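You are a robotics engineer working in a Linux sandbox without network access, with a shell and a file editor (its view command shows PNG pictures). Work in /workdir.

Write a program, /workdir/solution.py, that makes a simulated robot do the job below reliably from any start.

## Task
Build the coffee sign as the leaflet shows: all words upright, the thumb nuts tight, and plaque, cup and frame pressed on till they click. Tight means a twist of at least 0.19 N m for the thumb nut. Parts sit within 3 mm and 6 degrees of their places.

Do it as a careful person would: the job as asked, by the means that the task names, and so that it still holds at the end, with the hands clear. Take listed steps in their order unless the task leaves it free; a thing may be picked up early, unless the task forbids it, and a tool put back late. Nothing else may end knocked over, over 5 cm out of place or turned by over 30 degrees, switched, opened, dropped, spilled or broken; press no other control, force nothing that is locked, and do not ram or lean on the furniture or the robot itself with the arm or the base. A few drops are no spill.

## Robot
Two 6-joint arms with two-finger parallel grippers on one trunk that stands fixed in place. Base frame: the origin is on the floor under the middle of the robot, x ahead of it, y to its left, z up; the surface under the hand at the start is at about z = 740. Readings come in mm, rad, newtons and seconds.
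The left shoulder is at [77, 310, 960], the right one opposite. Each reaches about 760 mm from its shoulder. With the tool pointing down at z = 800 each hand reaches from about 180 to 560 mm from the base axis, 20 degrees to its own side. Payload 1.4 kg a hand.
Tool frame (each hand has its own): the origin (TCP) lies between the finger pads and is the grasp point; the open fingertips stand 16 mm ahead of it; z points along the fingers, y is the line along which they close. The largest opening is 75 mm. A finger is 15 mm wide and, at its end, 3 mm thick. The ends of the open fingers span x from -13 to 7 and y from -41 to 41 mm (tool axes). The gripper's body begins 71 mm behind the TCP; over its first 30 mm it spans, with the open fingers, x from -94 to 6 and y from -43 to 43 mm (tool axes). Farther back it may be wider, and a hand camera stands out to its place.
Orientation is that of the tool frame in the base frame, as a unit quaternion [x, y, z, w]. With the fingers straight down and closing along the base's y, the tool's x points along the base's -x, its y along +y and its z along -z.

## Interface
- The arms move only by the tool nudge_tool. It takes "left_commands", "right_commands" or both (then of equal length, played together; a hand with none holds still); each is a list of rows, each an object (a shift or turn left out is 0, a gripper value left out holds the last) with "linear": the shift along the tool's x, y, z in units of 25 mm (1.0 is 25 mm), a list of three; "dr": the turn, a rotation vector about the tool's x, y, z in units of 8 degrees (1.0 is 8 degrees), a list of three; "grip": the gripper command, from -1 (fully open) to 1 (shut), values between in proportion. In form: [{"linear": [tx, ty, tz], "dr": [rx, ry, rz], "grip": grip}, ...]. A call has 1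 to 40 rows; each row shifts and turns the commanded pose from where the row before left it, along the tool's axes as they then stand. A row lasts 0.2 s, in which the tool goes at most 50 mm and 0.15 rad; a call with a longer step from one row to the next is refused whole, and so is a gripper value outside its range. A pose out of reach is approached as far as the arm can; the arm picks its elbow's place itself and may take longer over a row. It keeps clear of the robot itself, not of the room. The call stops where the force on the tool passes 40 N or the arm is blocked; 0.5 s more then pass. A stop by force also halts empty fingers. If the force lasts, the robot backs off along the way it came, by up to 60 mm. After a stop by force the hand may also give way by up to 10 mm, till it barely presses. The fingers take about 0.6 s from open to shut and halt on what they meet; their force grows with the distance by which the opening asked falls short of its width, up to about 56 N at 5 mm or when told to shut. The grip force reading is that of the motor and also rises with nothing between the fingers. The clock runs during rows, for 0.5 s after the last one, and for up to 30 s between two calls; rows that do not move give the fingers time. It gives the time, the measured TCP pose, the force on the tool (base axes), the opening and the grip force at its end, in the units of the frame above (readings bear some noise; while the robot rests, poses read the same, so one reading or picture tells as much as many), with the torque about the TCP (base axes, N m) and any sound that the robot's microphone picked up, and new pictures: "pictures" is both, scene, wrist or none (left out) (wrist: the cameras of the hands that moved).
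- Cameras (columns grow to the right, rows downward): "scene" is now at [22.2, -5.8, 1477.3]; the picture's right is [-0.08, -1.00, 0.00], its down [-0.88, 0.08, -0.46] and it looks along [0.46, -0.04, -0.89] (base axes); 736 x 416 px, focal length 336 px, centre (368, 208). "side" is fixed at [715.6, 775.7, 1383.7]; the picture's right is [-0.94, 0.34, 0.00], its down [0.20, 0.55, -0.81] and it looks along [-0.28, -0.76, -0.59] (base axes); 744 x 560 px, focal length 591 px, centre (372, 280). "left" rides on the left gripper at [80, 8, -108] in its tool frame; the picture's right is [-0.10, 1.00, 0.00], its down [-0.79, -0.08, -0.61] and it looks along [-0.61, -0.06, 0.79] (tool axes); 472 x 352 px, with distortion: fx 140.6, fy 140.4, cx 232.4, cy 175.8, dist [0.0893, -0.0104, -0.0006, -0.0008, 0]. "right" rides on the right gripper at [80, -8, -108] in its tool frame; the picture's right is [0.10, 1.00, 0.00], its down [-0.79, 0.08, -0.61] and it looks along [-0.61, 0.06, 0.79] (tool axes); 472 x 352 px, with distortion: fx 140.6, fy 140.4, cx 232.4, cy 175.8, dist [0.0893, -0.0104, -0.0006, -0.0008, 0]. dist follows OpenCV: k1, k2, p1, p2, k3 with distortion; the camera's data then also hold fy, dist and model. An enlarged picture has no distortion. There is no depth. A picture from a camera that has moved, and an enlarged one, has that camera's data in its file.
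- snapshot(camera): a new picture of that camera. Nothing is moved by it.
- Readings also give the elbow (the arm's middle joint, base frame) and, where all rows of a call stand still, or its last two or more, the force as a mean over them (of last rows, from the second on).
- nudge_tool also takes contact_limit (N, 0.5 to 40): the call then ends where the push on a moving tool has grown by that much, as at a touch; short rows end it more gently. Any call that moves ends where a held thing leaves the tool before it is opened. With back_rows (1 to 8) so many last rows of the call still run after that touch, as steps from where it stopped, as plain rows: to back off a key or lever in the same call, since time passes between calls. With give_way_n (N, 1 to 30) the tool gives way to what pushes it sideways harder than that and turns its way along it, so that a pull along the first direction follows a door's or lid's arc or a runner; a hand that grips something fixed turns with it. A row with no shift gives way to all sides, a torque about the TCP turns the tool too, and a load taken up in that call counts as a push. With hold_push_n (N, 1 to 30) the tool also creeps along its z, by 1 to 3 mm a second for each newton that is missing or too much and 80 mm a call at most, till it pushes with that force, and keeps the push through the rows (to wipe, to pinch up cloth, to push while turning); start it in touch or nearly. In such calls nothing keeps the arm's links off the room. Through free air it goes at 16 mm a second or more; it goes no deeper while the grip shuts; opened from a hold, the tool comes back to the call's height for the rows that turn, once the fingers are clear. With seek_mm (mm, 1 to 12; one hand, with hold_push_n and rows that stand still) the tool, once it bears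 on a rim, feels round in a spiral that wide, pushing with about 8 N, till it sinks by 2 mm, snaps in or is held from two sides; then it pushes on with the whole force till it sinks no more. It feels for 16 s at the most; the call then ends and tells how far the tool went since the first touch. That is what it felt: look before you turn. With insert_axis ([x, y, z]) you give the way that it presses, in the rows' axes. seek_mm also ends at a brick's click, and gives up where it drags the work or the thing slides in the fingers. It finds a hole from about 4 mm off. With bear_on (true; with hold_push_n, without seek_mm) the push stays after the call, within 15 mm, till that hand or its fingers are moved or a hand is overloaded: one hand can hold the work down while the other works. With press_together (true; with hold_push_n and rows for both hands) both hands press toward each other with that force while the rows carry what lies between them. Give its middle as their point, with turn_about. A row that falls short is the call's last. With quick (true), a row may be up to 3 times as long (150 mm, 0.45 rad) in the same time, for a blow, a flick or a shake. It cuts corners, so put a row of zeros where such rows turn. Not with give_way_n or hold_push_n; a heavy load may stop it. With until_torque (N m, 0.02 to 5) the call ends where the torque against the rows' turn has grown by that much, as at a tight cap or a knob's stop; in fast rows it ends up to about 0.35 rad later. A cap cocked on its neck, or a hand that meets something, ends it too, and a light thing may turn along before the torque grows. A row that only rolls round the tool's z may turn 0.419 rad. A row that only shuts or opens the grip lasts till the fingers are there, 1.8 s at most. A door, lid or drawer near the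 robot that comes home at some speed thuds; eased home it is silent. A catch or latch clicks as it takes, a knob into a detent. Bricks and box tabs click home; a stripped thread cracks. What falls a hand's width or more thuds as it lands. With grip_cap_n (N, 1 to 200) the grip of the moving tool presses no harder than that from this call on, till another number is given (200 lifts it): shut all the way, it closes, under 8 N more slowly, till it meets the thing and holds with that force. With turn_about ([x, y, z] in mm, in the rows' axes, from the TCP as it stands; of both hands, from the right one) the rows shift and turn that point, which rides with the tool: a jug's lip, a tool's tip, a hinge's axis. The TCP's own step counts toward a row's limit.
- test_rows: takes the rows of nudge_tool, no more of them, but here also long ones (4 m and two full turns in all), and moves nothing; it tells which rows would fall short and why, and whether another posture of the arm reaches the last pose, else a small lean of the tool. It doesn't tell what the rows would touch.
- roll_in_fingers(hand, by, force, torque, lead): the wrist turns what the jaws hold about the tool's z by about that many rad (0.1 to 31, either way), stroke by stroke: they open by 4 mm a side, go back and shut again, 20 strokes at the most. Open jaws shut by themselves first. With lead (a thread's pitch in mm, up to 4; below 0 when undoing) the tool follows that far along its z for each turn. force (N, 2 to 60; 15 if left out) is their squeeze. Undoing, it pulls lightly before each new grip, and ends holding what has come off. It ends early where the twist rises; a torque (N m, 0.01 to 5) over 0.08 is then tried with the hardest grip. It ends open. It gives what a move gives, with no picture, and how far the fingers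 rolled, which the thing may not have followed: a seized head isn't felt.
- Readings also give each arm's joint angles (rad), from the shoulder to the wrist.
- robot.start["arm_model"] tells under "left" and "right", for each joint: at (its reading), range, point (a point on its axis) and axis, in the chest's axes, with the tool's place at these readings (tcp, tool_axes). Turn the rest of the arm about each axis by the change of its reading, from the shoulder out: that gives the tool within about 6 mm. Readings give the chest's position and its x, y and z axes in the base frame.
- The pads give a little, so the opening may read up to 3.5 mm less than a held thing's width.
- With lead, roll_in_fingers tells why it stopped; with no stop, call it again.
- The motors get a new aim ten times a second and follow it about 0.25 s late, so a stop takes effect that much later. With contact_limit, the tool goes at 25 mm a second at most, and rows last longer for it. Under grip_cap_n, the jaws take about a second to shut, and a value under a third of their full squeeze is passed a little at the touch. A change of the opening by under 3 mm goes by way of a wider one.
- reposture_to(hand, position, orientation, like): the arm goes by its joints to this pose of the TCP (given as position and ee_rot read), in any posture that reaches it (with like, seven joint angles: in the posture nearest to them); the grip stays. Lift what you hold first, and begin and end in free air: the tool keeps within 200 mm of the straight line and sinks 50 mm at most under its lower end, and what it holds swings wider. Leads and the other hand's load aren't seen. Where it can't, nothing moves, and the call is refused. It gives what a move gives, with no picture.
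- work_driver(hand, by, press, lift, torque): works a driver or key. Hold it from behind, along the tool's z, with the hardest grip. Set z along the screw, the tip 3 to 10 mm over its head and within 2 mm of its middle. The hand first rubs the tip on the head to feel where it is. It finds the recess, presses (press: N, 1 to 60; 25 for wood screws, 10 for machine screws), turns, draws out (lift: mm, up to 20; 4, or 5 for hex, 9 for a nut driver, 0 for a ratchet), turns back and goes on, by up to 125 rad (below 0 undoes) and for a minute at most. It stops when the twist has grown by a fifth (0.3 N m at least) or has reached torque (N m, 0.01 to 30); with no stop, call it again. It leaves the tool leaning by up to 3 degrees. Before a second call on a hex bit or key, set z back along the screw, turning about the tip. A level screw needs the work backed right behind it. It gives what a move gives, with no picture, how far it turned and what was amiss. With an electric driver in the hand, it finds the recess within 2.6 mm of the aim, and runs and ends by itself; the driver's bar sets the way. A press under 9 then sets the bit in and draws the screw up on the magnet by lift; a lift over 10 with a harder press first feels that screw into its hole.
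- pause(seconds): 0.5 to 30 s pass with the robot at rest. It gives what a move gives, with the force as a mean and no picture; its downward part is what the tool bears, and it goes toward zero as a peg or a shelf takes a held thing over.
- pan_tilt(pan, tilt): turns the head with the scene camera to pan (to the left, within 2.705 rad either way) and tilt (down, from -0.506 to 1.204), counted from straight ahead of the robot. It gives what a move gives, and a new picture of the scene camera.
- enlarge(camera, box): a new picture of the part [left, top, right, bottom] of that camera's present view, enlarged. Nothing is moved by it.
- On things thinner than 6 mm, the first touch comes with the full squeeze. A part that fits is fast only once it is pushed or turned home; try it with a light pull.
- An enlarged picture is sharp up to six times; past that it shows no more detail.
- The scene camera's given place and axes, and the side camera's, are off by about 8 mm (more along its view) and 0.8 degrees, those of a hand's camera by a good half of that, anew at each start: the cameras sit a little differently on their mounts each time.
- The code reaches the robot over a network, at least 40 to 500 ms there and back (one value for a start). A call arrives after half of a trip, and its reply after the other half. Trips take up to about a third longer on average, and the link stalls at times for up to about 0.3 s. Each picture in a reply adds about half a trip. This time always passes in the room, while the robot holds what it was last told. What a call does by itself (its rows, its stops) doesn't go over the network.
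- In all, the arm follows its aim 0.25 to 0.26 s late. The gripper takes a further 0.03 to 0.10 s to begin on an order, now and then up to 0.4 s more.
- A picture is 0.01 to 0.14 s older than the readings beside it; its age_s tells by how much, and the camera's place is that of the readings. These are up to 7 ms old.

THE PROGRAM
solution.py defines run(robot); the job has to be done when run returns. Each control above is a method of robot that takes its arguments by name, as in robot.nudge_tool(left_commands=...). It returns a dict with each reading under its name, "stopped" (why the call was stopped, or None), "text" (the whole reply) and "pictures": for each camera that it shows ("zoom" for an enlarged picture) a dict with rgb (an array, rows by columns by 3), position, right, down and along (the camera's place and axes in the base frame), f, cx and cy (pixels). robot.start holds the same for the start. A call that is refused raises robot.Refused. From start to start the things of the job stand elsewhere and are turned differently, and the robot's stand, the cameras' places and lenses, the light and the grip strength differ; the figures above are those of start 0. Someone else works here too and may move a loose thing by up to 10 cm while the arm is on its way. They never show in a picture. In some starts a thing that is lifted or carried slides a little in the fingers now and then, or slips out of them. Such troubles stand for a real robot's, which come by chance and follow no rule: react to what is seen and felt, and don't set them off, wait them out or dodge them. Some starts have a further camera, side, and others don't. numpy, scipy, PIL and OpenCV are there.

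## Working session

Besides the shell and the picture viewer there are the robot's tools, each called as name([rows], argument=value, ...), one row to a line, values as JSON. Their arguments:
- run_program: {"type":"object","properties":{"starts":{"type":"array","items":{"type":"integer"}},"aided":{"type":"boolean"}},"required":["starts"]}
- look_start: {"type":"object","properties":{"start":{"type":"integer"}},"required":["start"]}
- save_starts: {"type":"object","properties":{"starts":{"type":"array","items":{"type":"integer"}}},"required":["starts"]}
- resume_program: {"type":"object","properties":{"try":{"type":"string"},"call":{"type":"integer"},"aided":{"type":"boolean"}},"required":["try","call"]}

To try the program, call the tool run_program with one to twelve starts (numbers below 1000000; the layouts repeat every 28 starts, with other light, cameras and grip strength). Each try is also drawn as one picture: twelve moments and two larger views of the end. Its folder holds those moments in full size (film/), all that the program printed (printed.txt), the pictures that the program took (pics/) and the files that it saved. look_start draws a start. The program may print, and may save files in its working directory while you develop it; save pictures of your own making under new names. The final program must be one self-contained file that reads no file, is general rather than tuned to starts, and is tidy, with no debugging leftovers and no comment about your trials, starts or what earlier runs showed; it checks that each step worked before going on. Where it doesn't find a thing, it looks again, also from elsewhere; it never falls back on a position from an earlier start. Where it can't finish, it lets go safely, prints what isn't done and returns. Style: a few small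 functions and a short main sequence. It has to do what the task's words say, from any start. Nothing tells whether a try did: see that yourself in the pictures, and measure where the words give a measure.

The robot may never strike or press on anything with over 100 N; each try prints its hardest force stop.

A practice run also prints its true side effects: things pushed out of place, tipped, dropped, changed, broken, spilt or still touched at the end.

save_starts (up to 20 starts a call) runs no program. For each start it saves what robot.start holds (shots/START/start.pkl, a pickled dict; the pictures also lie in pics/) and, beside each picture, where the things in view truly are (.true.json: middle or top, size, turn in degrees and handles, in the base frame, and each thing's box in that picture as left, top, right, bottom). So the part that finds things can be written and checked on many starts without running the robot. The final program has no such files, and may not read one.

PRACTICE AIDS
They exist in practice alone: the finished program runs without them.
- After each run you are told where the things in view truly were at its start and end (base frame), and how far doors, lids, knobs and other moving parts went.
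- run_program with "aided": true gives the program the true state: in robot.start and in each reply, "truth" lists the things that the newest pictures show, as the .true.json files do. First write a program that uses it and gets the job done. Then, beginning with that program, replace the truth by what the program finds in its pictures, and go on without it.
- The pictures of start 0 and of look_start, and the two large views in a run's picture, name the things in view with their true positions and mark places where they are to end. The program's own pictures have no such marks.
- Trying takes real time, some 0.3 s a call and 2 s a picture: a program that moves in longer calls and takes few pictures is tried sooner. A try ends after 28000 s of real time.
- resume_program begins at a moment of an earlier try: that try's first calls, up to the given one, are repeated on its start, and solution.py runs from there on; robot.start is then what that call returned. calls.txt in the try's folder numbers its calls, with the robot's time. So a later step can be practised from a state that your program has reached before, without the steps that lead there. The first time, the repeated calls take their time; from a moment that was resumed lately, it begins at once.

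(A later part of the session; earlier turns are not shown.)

View /workdir/pics/a.png

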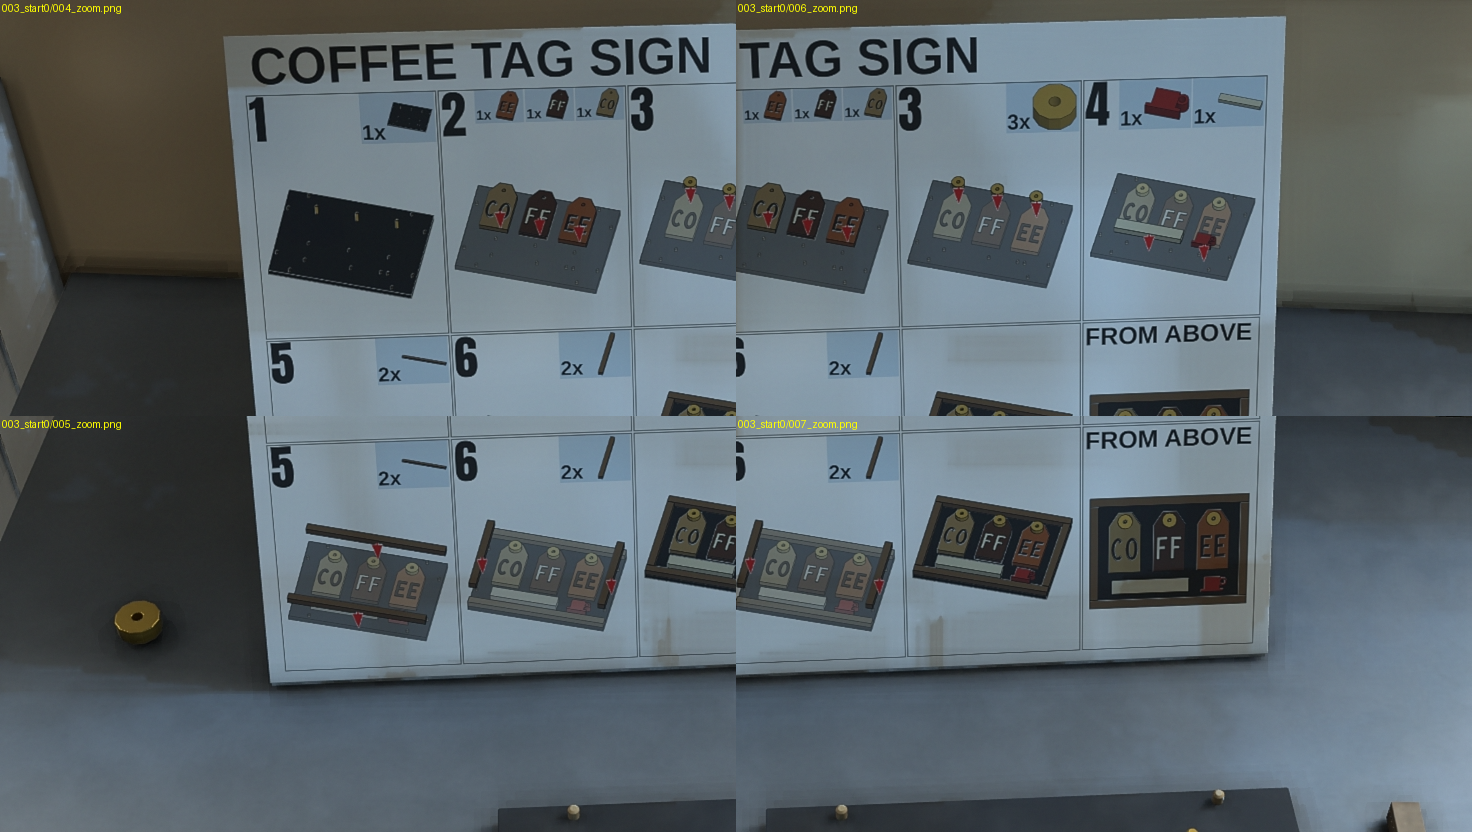

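View /workdir/pics/b.png

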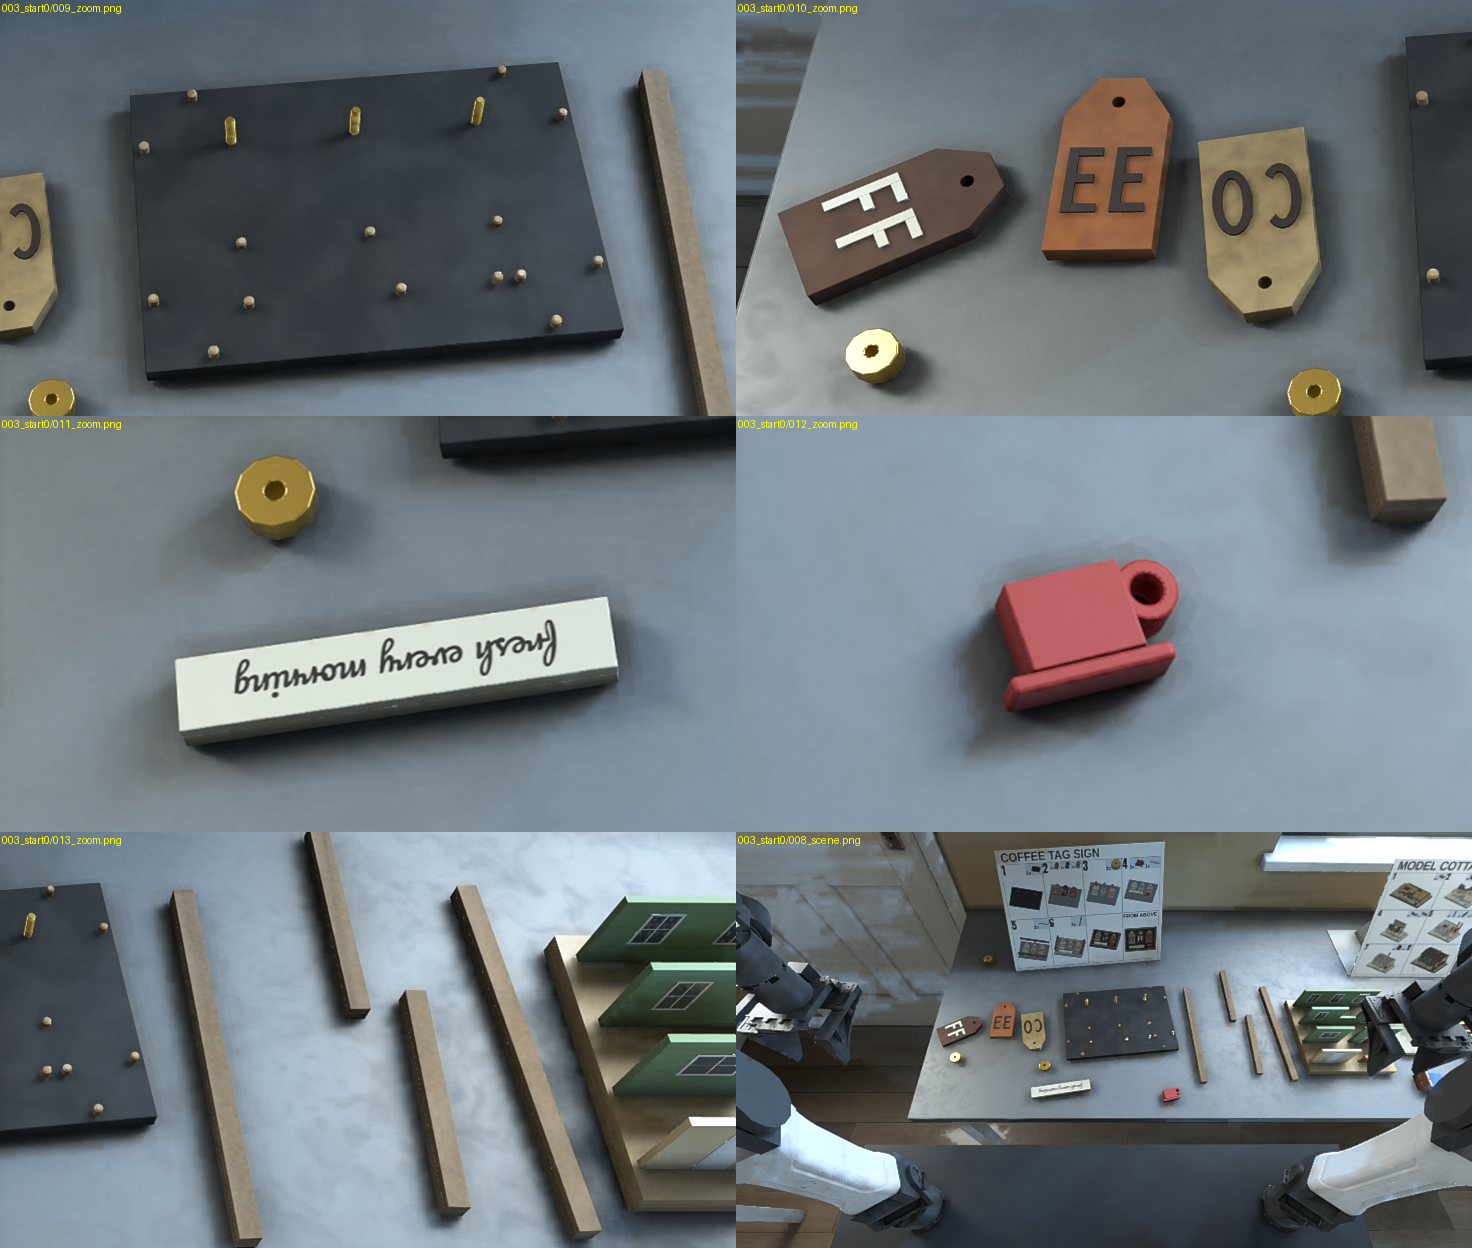

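View /workdir/pics/c.png

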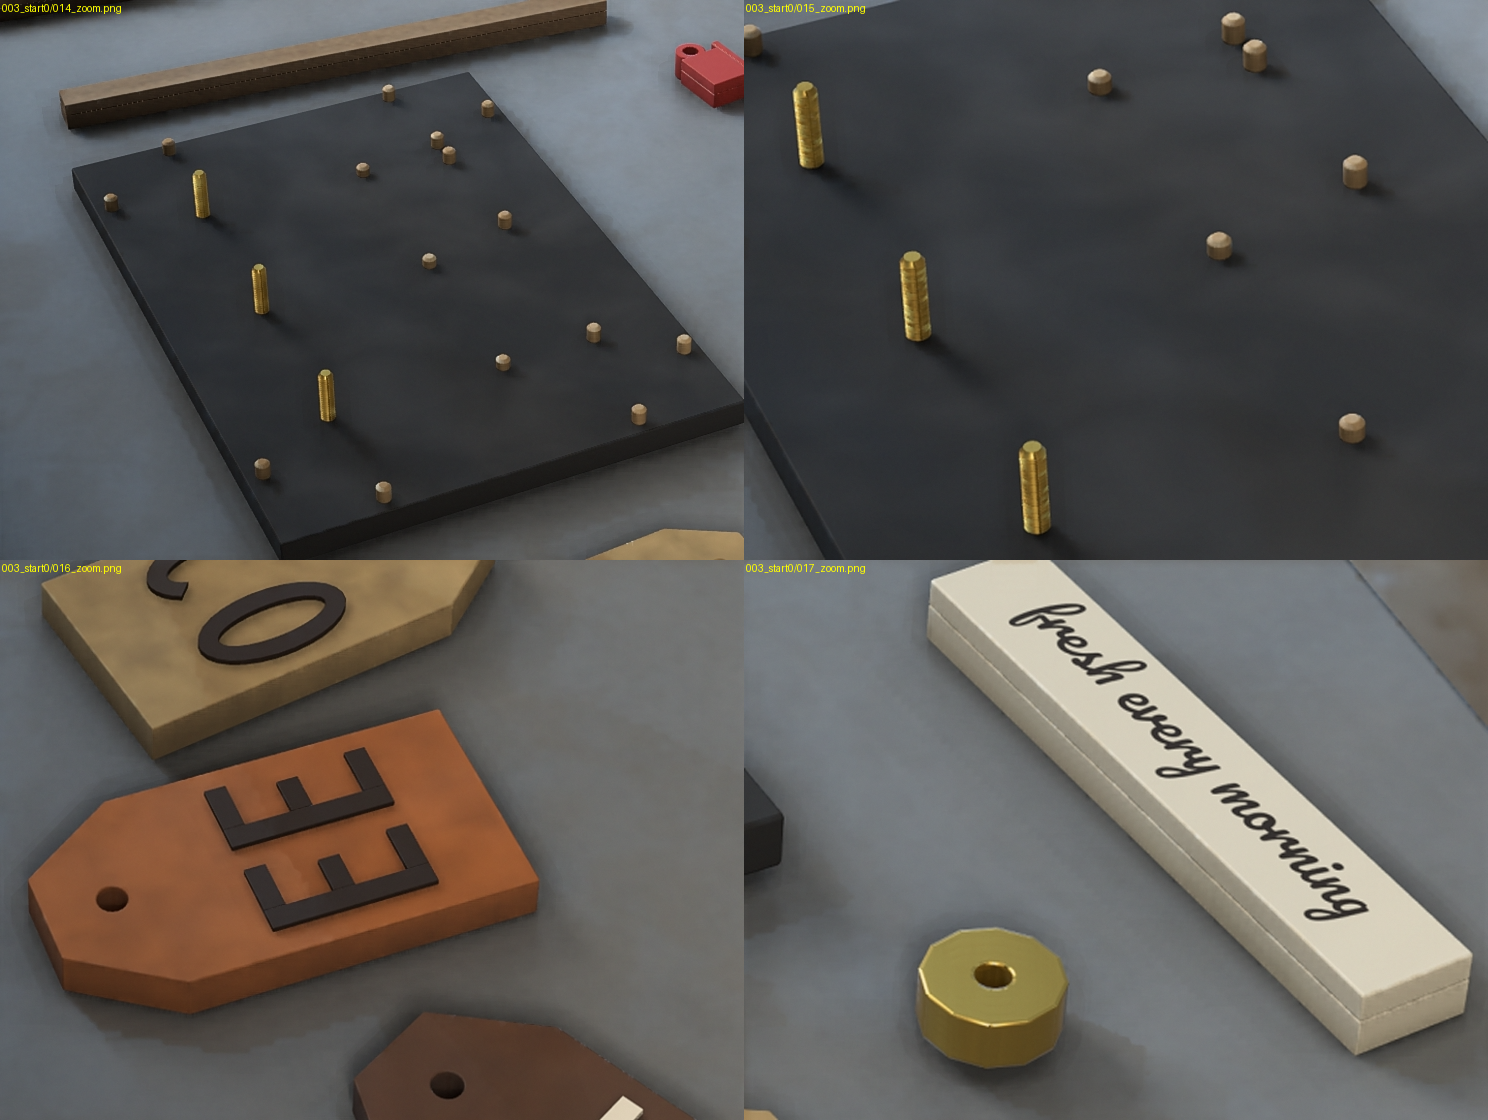

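View /workdir/pics/d.png

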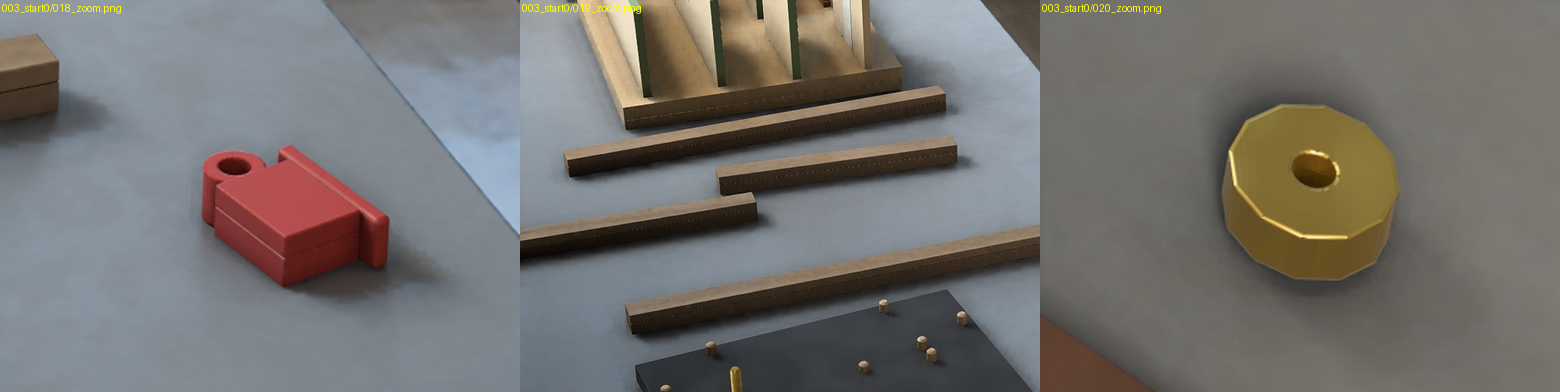

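View /workdir/pics/m0.png

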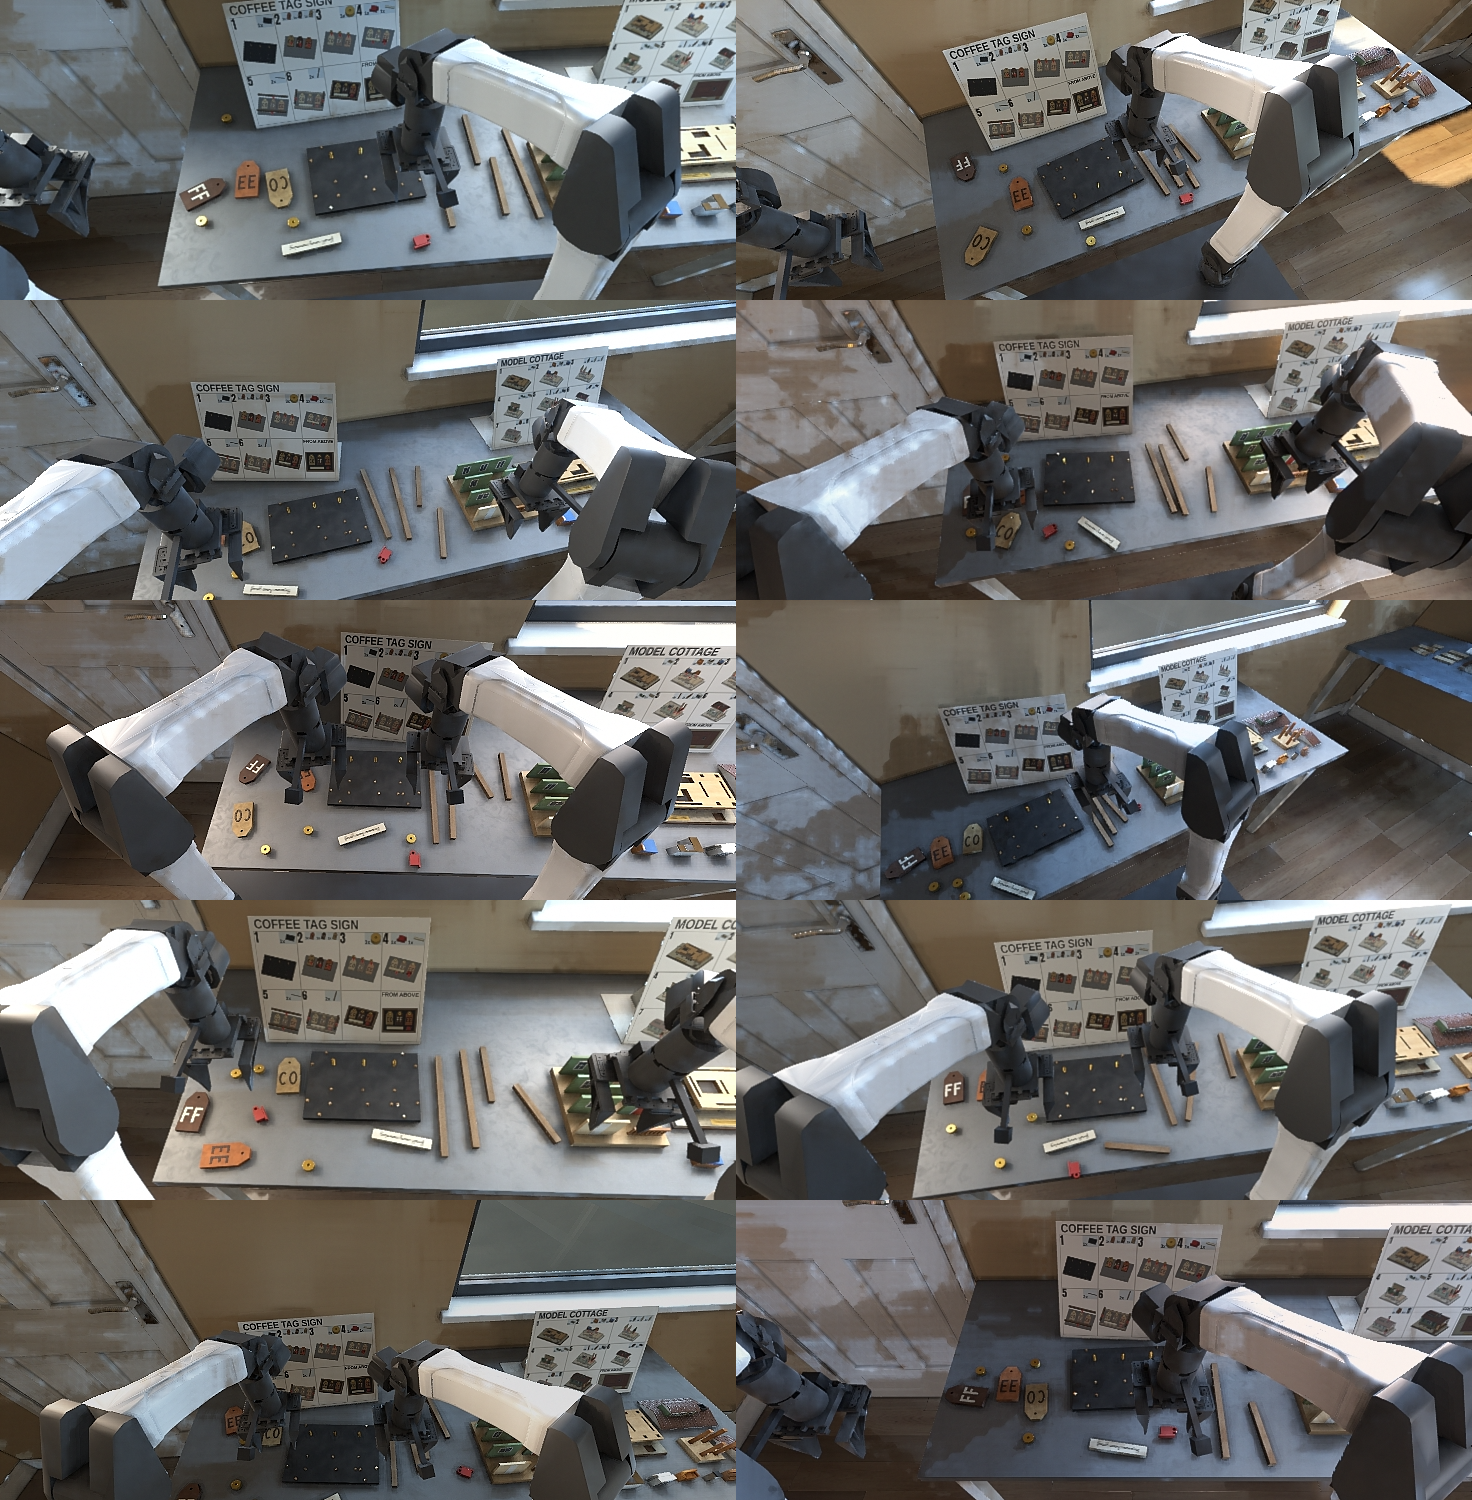

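View /workdir/pics/m10.png

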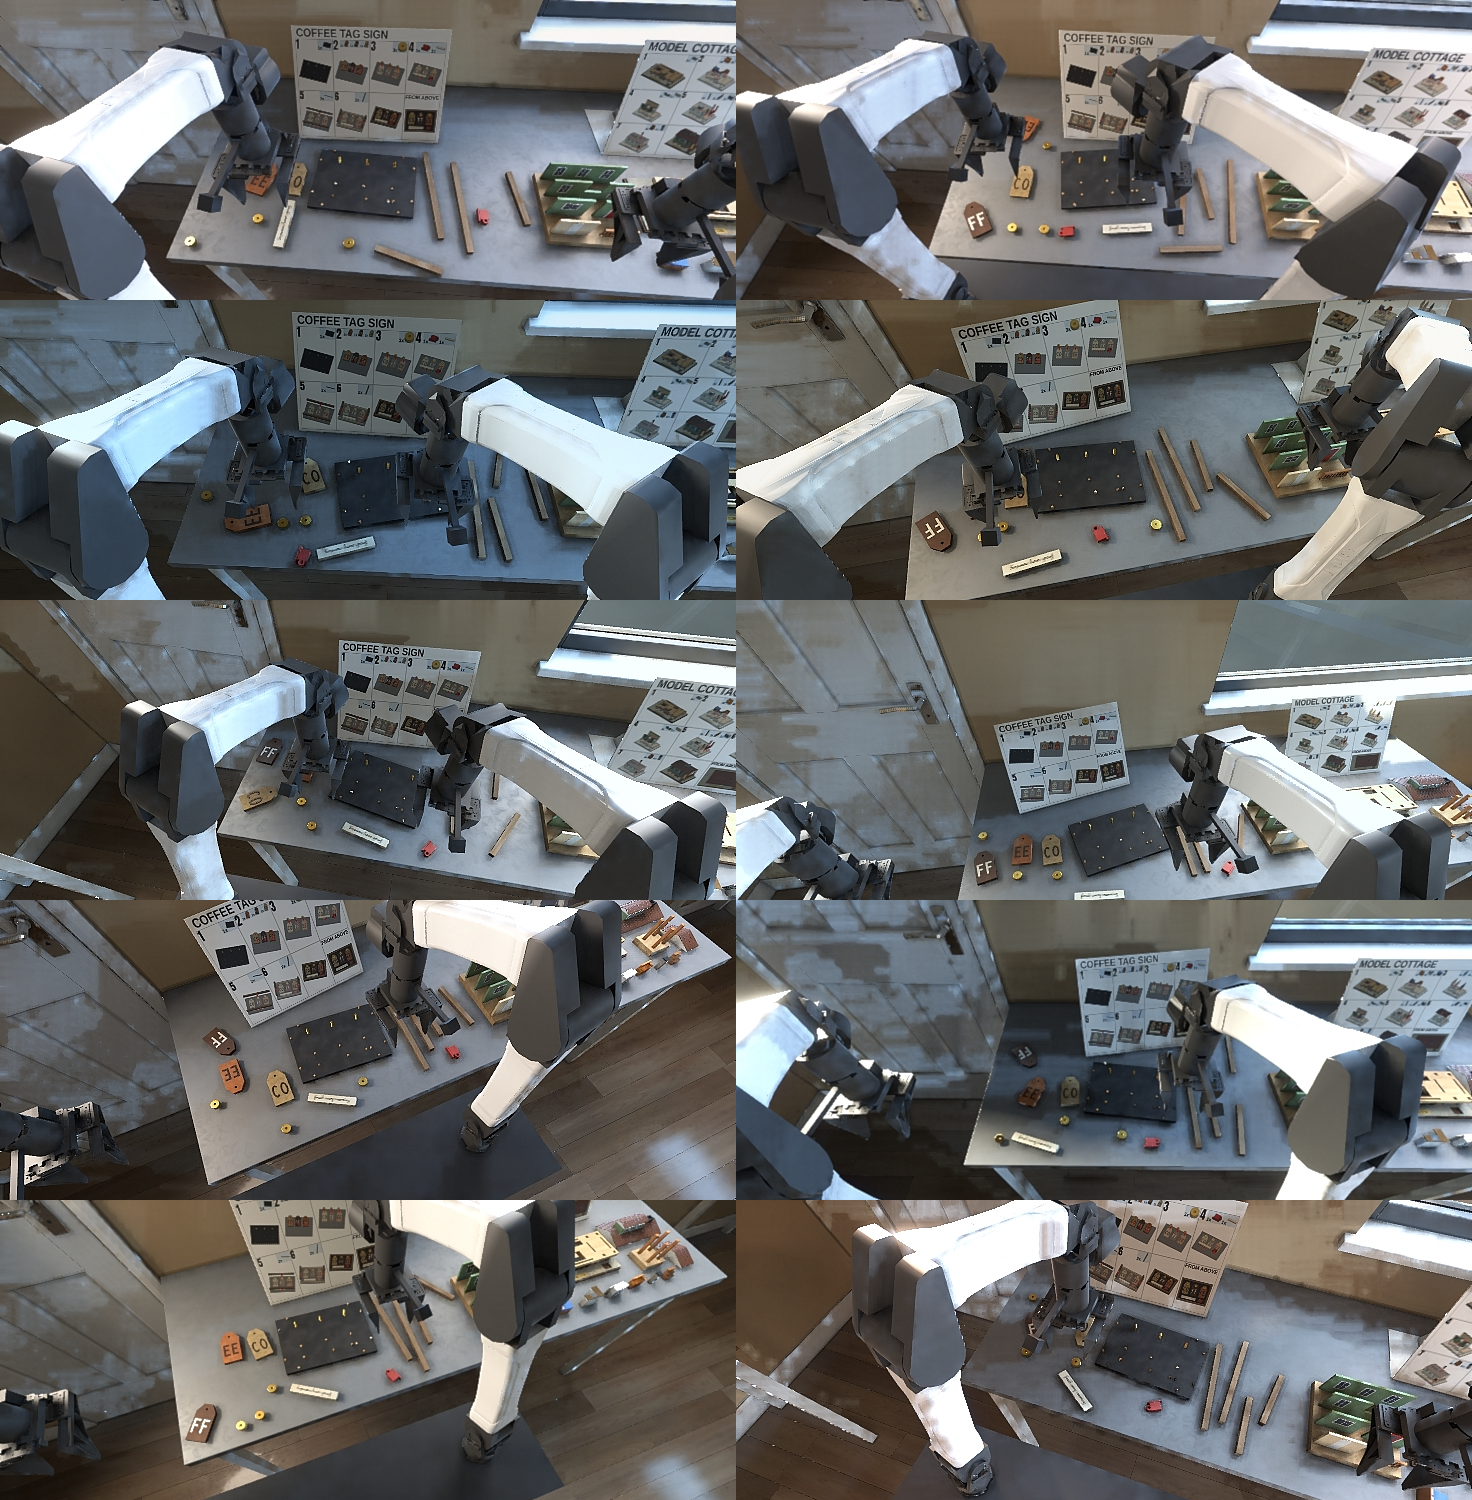

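View /workdir/pics/m20.png

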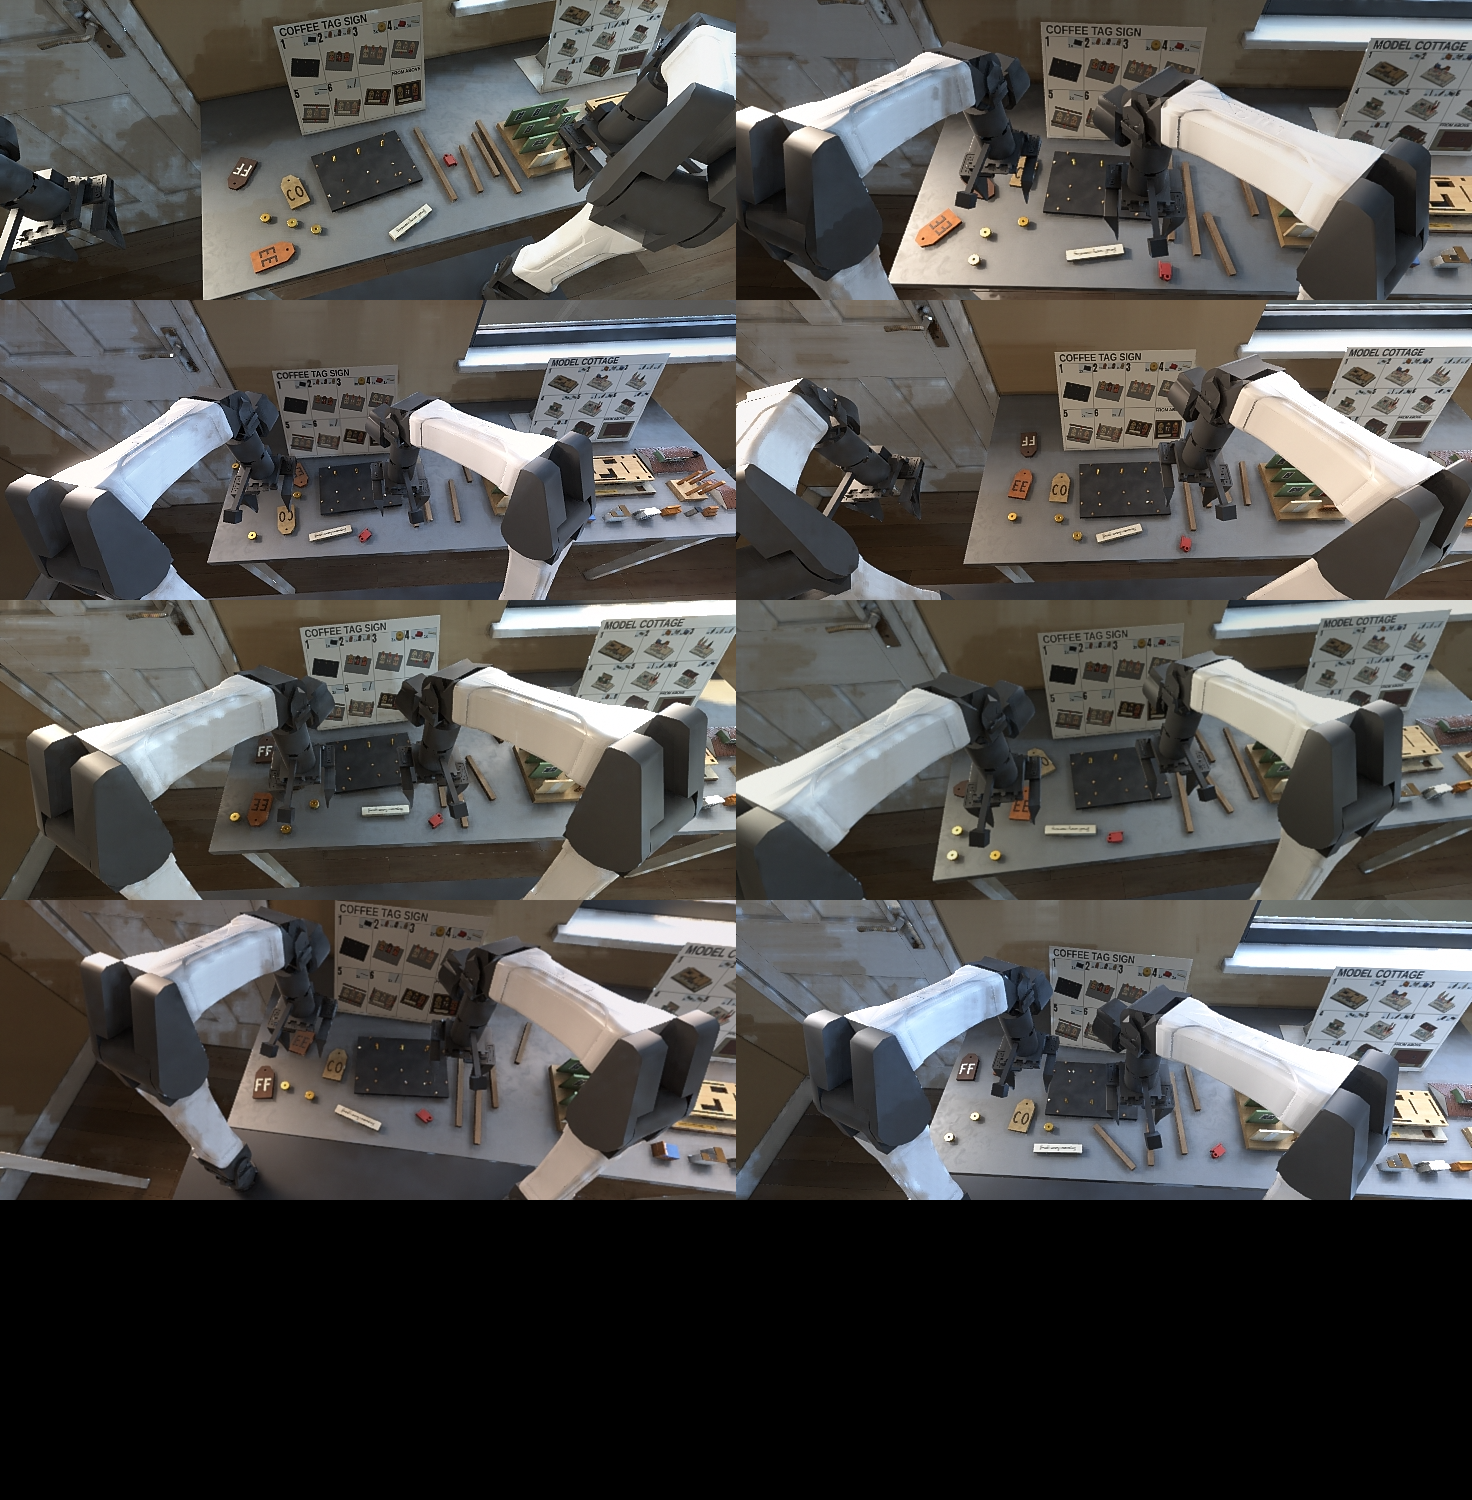

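```bash
cd /workdir; python3 - <<'E'
import json,glob,pickle
ab={'sign board':'B','letter tag':'T','long frame rail':'L','short frame rail':'S','word plaque':'P','cup ornament':'C','thumb nut':'N'}
sizes=set()
for i in range(28):
    th={}
    for f in glob.glob(f'shots/{i}/pics/*.true.json'):
        for t in json.load(open(f))['things']:
            th[(t['name'],tuple(t['centre']))]=t
    s=pickle.load(open(f'shots/{i}/start.pkl','rb'))
    print(i,'side' if 'side' in s['pictures'] else '', [t['foot_top_z'][0] for t in th.values()][0], s['chest position'][2], ' '.join(f"{ab[n]}({c[0]:.0f},{c[1]:.0f},{t['yaw']:.0f})" for (n,c),t in sorted(th.items()) if n in ab))
    for t in th.values(): sizes.add((t['name'],tuple(t['size']),t['tilt']))
for s in sorted(sizes): print(s)
E
```

```text
0 side 740.0 960.0 C(301,-159,-76) T(472,178,100) T(477,365,-151) T(508,260,-89) L(471,-235,2) L(476,-451,-177) S(437,-382,-93) S(589,-343,-90) B(504,-41,-84) N(373,140,-177) N(394,359,174) N(714,333,-5) P(314,98,99)
1 side 740.0 960.0 C(286,-382,-94) T(371,227,50) T(497,78,-92) T(660,227,99) L(459,-329,4) L(469,-388,0) S(393,-434,89) S(477,-477,-83) B(479,-144,97) N(267,-70,-60) N(367,89,-81) N(604,107,112) P(321,-125,-90)
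2 side 740.0 960.1 C(386,-166,136) T(535,211,-75) T(576,296,-91) T(657,428,-61) L(560,-262,-5) L(576,-185,3) S(422,-348,-108) S(607,-342,73) B(534,-1,-89) N(346,373,66) N(369,295,90) N(421,229,-23) P(355,144,-106)
3 side 740.0 959.9 C(395,77,-65) T(422,199,-118) T(548,302,-87) T(558,149,-74) L(511,-327,-1) L(525,-289,-178) S(447,-434,75) S(656,-391,95) B(561,-63,-98) N(337,27,-6) N(428,299,-137) N(690,199,0) P(361,-59,42)
4 side 740.0 960.1 C(231,-104,2) T(337,392,100) T(488,233,118) T(511,399,62) L(418,-168,-1) L(431,-224,-4) S(505,-397,-93) S(505,-314,110) B(488,8,-91) N(247,306,-106) N(288,-96,-135) N(306,195,172) P(299,41,-69)
5 side 740.0 959.9 C(446,-389,-101) T(580,260,-87) T(582,160,-102) T(582,366,20) L(489,-233,3) L(525,-272,0) S(494,-318,-81) S(665,-394,52) B(543,-41,-87) N(393,215,43) N(444,227,-140) N(464,290,166) P(354,84,45)
6 side 740.0 959.9 C(416,280,27) T(311,337,-175) T(421,441,-93) T(532,227,-85) L(459,-156,-1) L(482,-226,0) S(438,-379,-66) S(549,-279,-90) B(506,35,-90) N(289,147,-73) N(532,362,-41) N(547,305,156) P(358,-59,79)
7 side 740.0 959.9 C(259,41,-178) T(552,265,-94) T(556,177,-94) T(556,366,-86) L(484,-330,-21) L(484,-231,4) S(294,-127,-13) S(556,-460,85) B(500,-37,-91) N(302,225,-23) N(418,358,159) N(421,141,-23) P(336,45,100)
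8 side 740.0 959.9 C(347,-326,63) T(320,468,-95) T(540,259,-90) T(596,396,-74) L(458,-124,175) L(496,-186,3) S(480,-231,-95) S(550,-293,99) B(444,61,-96) N(296,278,26) N(360,340,-103) N(506,346,74) P(274,108,-68)
9 side 740.0 960.1 C(410,-151,-90) T(499,182,95) T(520,370,-8) T(558,260,-89) L(481,-290,-4) L(491,-224,-2) S(409,-380,94) S(685,-381,-76) B(578,-49,-87) N(392,189,-173) N(598,345,-134) N(625,198,-160) P(367,-29,-99)
10 side 740.0 960.1 C(470,-243,-179) T(550,357,-106) T(554,267,-95) T(704,435,156) L(503,-189,5) L(535,-114,8) S(334,-52,-17) S(535,-340,99) B(557,72,-93) N(341,488,-24) N(366,94,-68) N(417,335,23) P(410,264,178)
11 side 740.0 959.9 C(285,118,101) T(309,379,-57) T(439,272,-91) T(638,302,72) L(421,-354,-6) L(436,-214,-6) S(257,-224,5) S(435,-277,-82) B(471,18,-82) N(286,270,97) N(287,181,-144) N(574,218,-105) P(305,-49,-83)
12 side 740.0 960.2 C(323,174,167) T(417,323,19) T(558,188,-68) T(601,348,-179) L(479,-245,0) L(588,-403,-177) S(419,-295,-83) S(623,-325,-104) B(528,-33,-78) N(407,233,177) N(416,178,18) N(478,442,43) P(349,74,107)
13 side 740.0 960.1 C(343,-68,14) T(426,326,118) T(502,217,-87) T(513,125,-93) L(427,-256,3) L(500,-316,4) S(378,-454,-64) S(495,-382,-93) B(520,-71,-94) N(339,-209,145) N(388,210,14) N(407,162,86) P(301,101,97)
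14 side 740.0 960.0 C(351,-117,148) T(429,409,-144) T(569,299,-94) T(614,437,-96) L(551,-179,1) L(578,-229,-2) S(437,-331,60) S(640,-317,-97) B(536,42,-103) N(361,223,139) N(435,275,-33) N(663,359,102) P(361,65,75)
15 side 740.0 960.2 C(426,-439,-49) T(534,276,-75) T(567,78,-86) T(581,168,-91) L(556,-338,-2) L(561,-377,-1) S(542,-534,63) S(613,-429,-82) B(585,-137,-77) N(471,63,-50) N(487,177,-38) N(648,295,-102) P(391,-49,-94)
16 side 740.0 960.1 C(321,-430,-180) T(431,84,-90) T(520,199,91) T(653,202,116) L(442,-334,-1) L(496,-381,-2) S(469,-526,97) S(473,-426,-89) B(501,-129,-94) N(302,104,-64) N(344,-142,-64) N(454,265,33) P(329,-40,-121)
17 side 740.0 960.0 C(363,-135,-88) T(543,231,-109) T(545,111,-86) T(693,278,128) L(488,-272,-1) L(524,-330,0) S(412,-401,79) S(708,-440,84) B(548,-87,-97) N(372,303,-20) N(387,-52,118) N(433,118,29) P(360,198,-107)
18 side 740.0 960.0 C(346,-223,19) T(395,322,-118) T(596,122,-83) T(612,206,-92) L(464,-328,-2) L(515,-281,5) S(492,-380,-94) S(610,-472,123) B(547,-78,-94) N(347,223,-155) N(359,169,-110) N(427,118,144) P(375,9,58)
19 side 740.0 959.9 C(395,2,119) T(534,408,-55) T(565,257,93) T(653,366,162) L(515,-131,2) L(550,-187,-5) S(423,-232,-91) S(524,-292,78) B(556,50,-94) N(436,394,1) N(452,247,-46) N(632,464,-100) P(367,216,-126)
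20 side 740.0 959.9 C(475,-394,8) T(316,159,-173) T(494,79,-77) T(595,220,59) L(457,-541,-1) L(483,-345,-176) S(433,-443,-95) S(470,-508,-91) B(514,-141,-83) N(357,39,139) N(392,97,-58) N(427,166,-93) P(312,-214,114)
21 side 740.0 960.0 C(288,-152,178) T(385,407,49) T(521,330,134) T(571,214,-99) L(469,-234,0) L(507,-183,-4) S(363,-291,-77) S(527,-391,-85) B(530,4,-93) N(304,296,65) N(376,284,99) N(409,195,-124) P(329,13,99)
22 side 740.0 960.0 C(356,-3,132) T(430,257,98) T(559,416,-76) T(615,234,115) L(518,-169,2) L(538,-221,0) S(472,-318,-95) S(631,-394,-90) B(552,11,-86) N(375,359,136) N(525,228,-97) N(673,476,-90) P(370,107,-79)
23 side 740.0 960.2 C(287,-246,164) T(491,127,-95) T(509,254,-101) T(675,247,95) L(470,-283,-2) L(546,-339,-179) S(496,-478,-99) S(509,-398,-83) B(482,-75,-89) N(319,69,-70) N(379,125,23) N(387,266,147) P(326,-55,-76)
24 side 740.0 959.9 C(359,-199,-54) T(421,313,84) T(541,217,106) T(649,326,-89) L(474,-283,-2) L(542,-234,-2) S(501,-358,-76) S(719,-438,-72) B(578,-25,-83) N(350,226,-56) N(395,379,87) N(429,151,109) P(397,-58,-89)
25 side 740.0 960.0 C(353,-83,90) T(494,163,-102) T(567,313,7) T(640,114,-64) L(482,-299,-5) L(564,-507,-1) S(470,-398,104) S(655,-413,-82) B(556,-123,-89) N(340,232,-38) N(354,342,26) N(425,338,83) P(389,35,83)
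26 side 740.0 959.9 C(299,-117,-126) T(345,367,-81) T(435,164,-96) T(512,285,-103) L(375,-271,-3) L(420,-218,-2) S(437,-318,-88) S(594,-421,72) B(454,-37,-85) N(318,221,-26) N(339,300,85) N(583,361,86) P(268,72,-107)
27 side 740.0 960.0 C(293,-309,127) T(379,264,-98) T(550,482,-86) T(569,351,-106) L(383,-118,0) L(420,-204,4) S(293,-14,133) S(507,-259,-84) B(482,57,89) N(294,462,154) N(342,179,49) N(365,406,160) P(277,143,-88)
('cup ornament', (46.0, 26.0, 14.0), 0)
('end wall', (89.0, 6.0, 78.0), 0)
('leaflet', (420.0, 193.0, 265.0), 0)
('letter tag', (56.0, 108.0, 11.0), 0)
('long frame rail', (280.0, 15.0, 14.0), 0)
('partition wall', (89.0, 6.0, 70.0), 0)
('porch railing', (78.0, 6.0, 38.0), 0)
('short frame rail', (15.0, 169.0, 14.0), 0)
('sign board', (280.0, 200.0, 37.0), 0)
('thumb nut', (26.0, 25.0, 14.0), 0)
('word plaque', (136.0, 24.0, 14.0), 0)
```

```bash
cd /workdir; mkdir -p exp; cat > solution.py <<'E'
import numpy as np, pickle, os, time
from scipy.spatial.transform import Rotation as Rot
np.set_printoptions(precision=2,suppress=True,linewidth=200)
LOG=[]
def run(robot):
    print(os.getcwd(), os.cpu_count(), [m for m in dir(robot) if not m.startswith('_')])
    def show(tag,r,h='right'):
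        R=Rot.from_quat(r[h+'_ee_rot'])*Rot.from_quat([0,1,0,0]).inv()
        print(tag,r['time_s'],r[h+'_position'],np.degrees(R.as_rotvec()),r[h+'_ft_force'],r[h+'_joint angles'],r['stopped'])
    t=time.time()
    r=robot.reposture_to(hand='right',position=[400,-100,860],orientation=[0,1,0,0]); show('rep',r)
    print({k:v for k,v in r.items() if k!='text'})
    r=robot.pause(seconds=1); show('pause',r)
    r=robot.pause(seconds=2); show('pause',r)
    for k in range(3):
        r=robot.nudge_tool(right_commands=[{}]); show('zero',r)
    for ax in range(3):
        for s in [1]*6+[-1]*6:
            l=[0,0,0]; l[ax]=s/25
            r=robot.nudge_tool(right_commands=[{'linear':l}]); show(f'ax{ax} {s}',r)
    for s in (1,-1):
        r=robot.nudge_tool(right_commands=[{'linear':[0,s*.4,0]}]*5); show(f'big {s}',r)
        r=robot.pause(seconds=1); show('pause',r)
        r=robot.nudge_tool(right_commands=[{}]*5); show('zero',r)
    print(r['text'])
    print(robot.test_rows(right_commands=[{'linear':[-12,0,0]}]))
    print('real',time.time()-t); t=time.time()
    for pos,yaw in (([430,-60,860],0),([450,-120,830],0),([430,-40,820],60),([450,-80,830],-60),([400,0,900],30),([470,-100,800],110)):
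        q=(Rot.from_euler('z',yaw,degrees=True)*Rot.from_quat([0,1,0,0])).as_quat()
        try: r=robot.reposture_to(hand='right',position=pos,orientation=q.tolist())
        except robot.Refused as e: print(e); continue
        r=robot.nudge_tool(right_commands=[{}]*4,pictures='wrist'); show('view',r); LOG.append(r)
        z=robot.enlarge(camera='right',box=[118,44,354,220]); LOG.append(z)
        print({k:(v if k!='rgb' else v.shape) for k,v in z['pictures']['zoom'].items()})
        z=robot.enlarge(camera='scene',box=[260,100,480,250]); LOG.append(z)
    print({k:v for k,v in z.items() if k!='pictures'})
    for box in ([0,0,472,352],[0,0,160,120],[196,146,276,206]):
        z=robot.enlarge(camera='right',box=box); LOG.append(z)
        print(z['text'],{k:(v if k!='rgb' else v.shape) for k,v in z['pictures']['zoom'].items()})
    print('real',time.time()-t)
    pickle.dump(LOG,open('log.pkl','wb'))
E
```

```text
(no output)
```

run_program(starts=[0], aided=true)

```text
start 0: the program ran to its end; ended at 80 s after 76 calls; force stops 0; side effects: none; picture: runs/004_start0/film.png
truly, at the start (base frame, mm): sign board middle [504.0, -41.0, 758.0], turned -84.0 degrees; letter tag middle [472.0, 178.0, 745.0], turned 100.0 degrees; letter tag middle [477.0, 365.0, 745.0], turned -151.0 degrees; letter tag middle [508.0, 260.0, 745.0], turned -89.0 degrees; long frame rail middle [471.0, -235.0, 747.0], turned 2.0 degrees; short frame rail middle [437.0, -382.0, 747.0], turned -93.0 degrees; long frame rail middle [476.0, -451.0, 747.0], turned -177.0 degrees; short frame rail middle [589.0, -343.0, 747.0], turned -90.0 degrees; word plaque middle [314.0, 98.0, 747.0], turned 99.0 degrees; cup ornament middle [301.0, -159.0, 747.0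], turned -76.0 degrees; thumb nut middle [373.0, 140.0, 747.0], turned -177.0 degrees; thumb nut middle [394.0, 359.0, 747.0], turned 174.0 degrees; thumb nut middle [714.0, 333.0, 747.0], turned -5.0 degrees
truly, at the end (base frame, mm): sign board middle [504.0, -41.0, 758.0], turned -84.0 degrees; letter tag middle [472.0, 178.0, 745.0], turned 100.0 degrees; letter tag middle [477.0, 365.0, 745.0], turned -151.0 degrees; letter tag middle [508.0, 260.0, 745.0], turned -89.0 degrees; long frame rail middle [471.0, -235.0, 747.0], turned 2.0 degrees; short frame rail middle [437.0, -382.0, 747.0], turned -93.0 degrees; long frame rail middle [476.0, -451.0, 747.0], turned -177.0 degrees; short frame rail middle [589.0, -343.0, 747.0], turned -90.0 degrees; word plaque middle [314.0, 98.0, 747.0], turned 99.0 degrees; cup ornament middle [301.0, -159.0, 747.0], turned -76.0 degrees; thumb nut middle [373.0, 140.0, 747.0], turned -177.0 degrees; thumb nut middle [394.0, 359.0, 747.0], turned 174.0 degrees; thumb nut middle [714.0, 333.0, 747.0], turned -5.0 degrees; leaflet middle [793.0, 50.0, 873.0], turned -84.0 degrees; end wall middle [436.0, -543.0, 787.0], turned -90.0 degrees; partition wall middle [381.0, -543.0, 783.0], turned -90.0 degrees
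0], 'yaw': 2.0, 'tilt': 0, 'foot_top_z': [740.0, 754.0]}, {'name': 'short frame rail', 'centre': [437.0, -382.0, 747.0], 'size': [15.0, 169.0, 14.0], 'yaw': -93.0, 'tilt': 0, 'foot_top_z': [740.0, 754.0]}, {'name': 'long frame rail', 'centre': [476.0, -451.0, 747.0], 'size': [280.0, 15.0, 14.0], 'yaw': -177.0, 'tilt': 0, 'foot_top_z': [740.0, 754.0]}, {'name': 'short frame rail', 'centre': [589.0, -343.0, 747.0], 'size': [15.0, 169.0, 14.0], 'yaw': -90.0, 'tilt': 0, 'foot_top_z': [740.0, 754.0]}, {'name': 'word plaque', 'centre': [314.0, 98.0, 747.0], 'size': [136.0, 24.0, 14.0], 'yaw': 99.0, 'tilt': 0, 'foot_top_z': [740.0, 754.0]}, {'name': 'cup ornament', 'centre': [301.0, -159.0, 747.0], 'size': [46.0, 26.0, 14.0], 'yaw': -76.0, 'tilt': 0, 'foot_top_z': [740.0, 754.0]}, {'name': 'thumb nut', 'centre': [373.0, 140.0, 747.0], 'size': [26.0, 25.0, 14.0], 'yaw': -177.0, 'tilt': 0, 'foot_top_z': [740.0, 754.0]}, {'name': 'thumb nut', 'centre': [394.0, 359.0, 747.0], 'size': [26.0, 25.0, 14.0], 'yaw': 174.0, 'tilt': 0, 'foot_top_z': [740.0, 754.0]}, {'name': 'thumb nut', 'centre': [714.0, 333.0, 747.0], 'size': [26.0, 25.0, 14.0], 'yaw': -5.0, 'tilt': 0, 'foot_top_z': [740.0, 754.0]}, {'name': 'leaflet', 'centre': [793.0, 50.0, 873.0], 'size': [420.0, 193.0, 265.0], 'yaw': -84.0, 'tilt': 0, 'foot_top_z': [740.0, 1005.0]}, {'name': 'end wall', 'centre': [436.0, -543.0, 787.0], 'size': [89.0, 6.0, 78.0], 'yaw': -90.0, 'tilt': 0, 'foot_top_z': [748.0, 826.0]}, {'name': 'partition wall', 'centre': [381.0, -543.0, 783.0], 'size': [89.0, 6.0, 70.0], 'yaw': -90.0, 'tilt': 0, 'foot_top_z': [748.0, 818.0]}]}
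1.09 times; it has an f, cx and cy of its own {'position': array([ 504. , -172.6,  907.4]), 'right': array([-0.9 , -0.43,  0.  ]), 'down': array([-0.34,  0.72,  0.61]), 'along': array([-0.26,  0.55, -0.79]), 'f': 153.7, 'cx': 233.3, 'cy': 174.8, 'age_s': 0.047, 'rgb': (351, 472, 3)}
3.20 times; it has an f, cx and cy of its own {'position': array([ 504. , -172.6,  907.4]), 'right': array([-0.9 , -0.43,  0.  ]), 'down': array([-0.34,  0.72,  0.61]), 'along': array([-0.26,  0.55, -0.79]), 'f': 449.4, 'cx': 662.7, 'cy': 505.7, 'age_s': 0.023, 'rgb': (351, 472, 3)}
5.86 times; it has an f, cx and cy of its own {'position': array([ 504. , -172.6,  907.4]), 'right': array([-0.9 , -0.43,  0.  ]), 'down': array([-0.34,  0.72,  0.61]), 'along': array([-0.26,  0.55, -0.79]), 'f': 824.0, 'cx': 215.2, 'cy': 174.0, 'age_s': 0.032, 'rgb': (351, 472, 3)}
real 21.36057996749878
```

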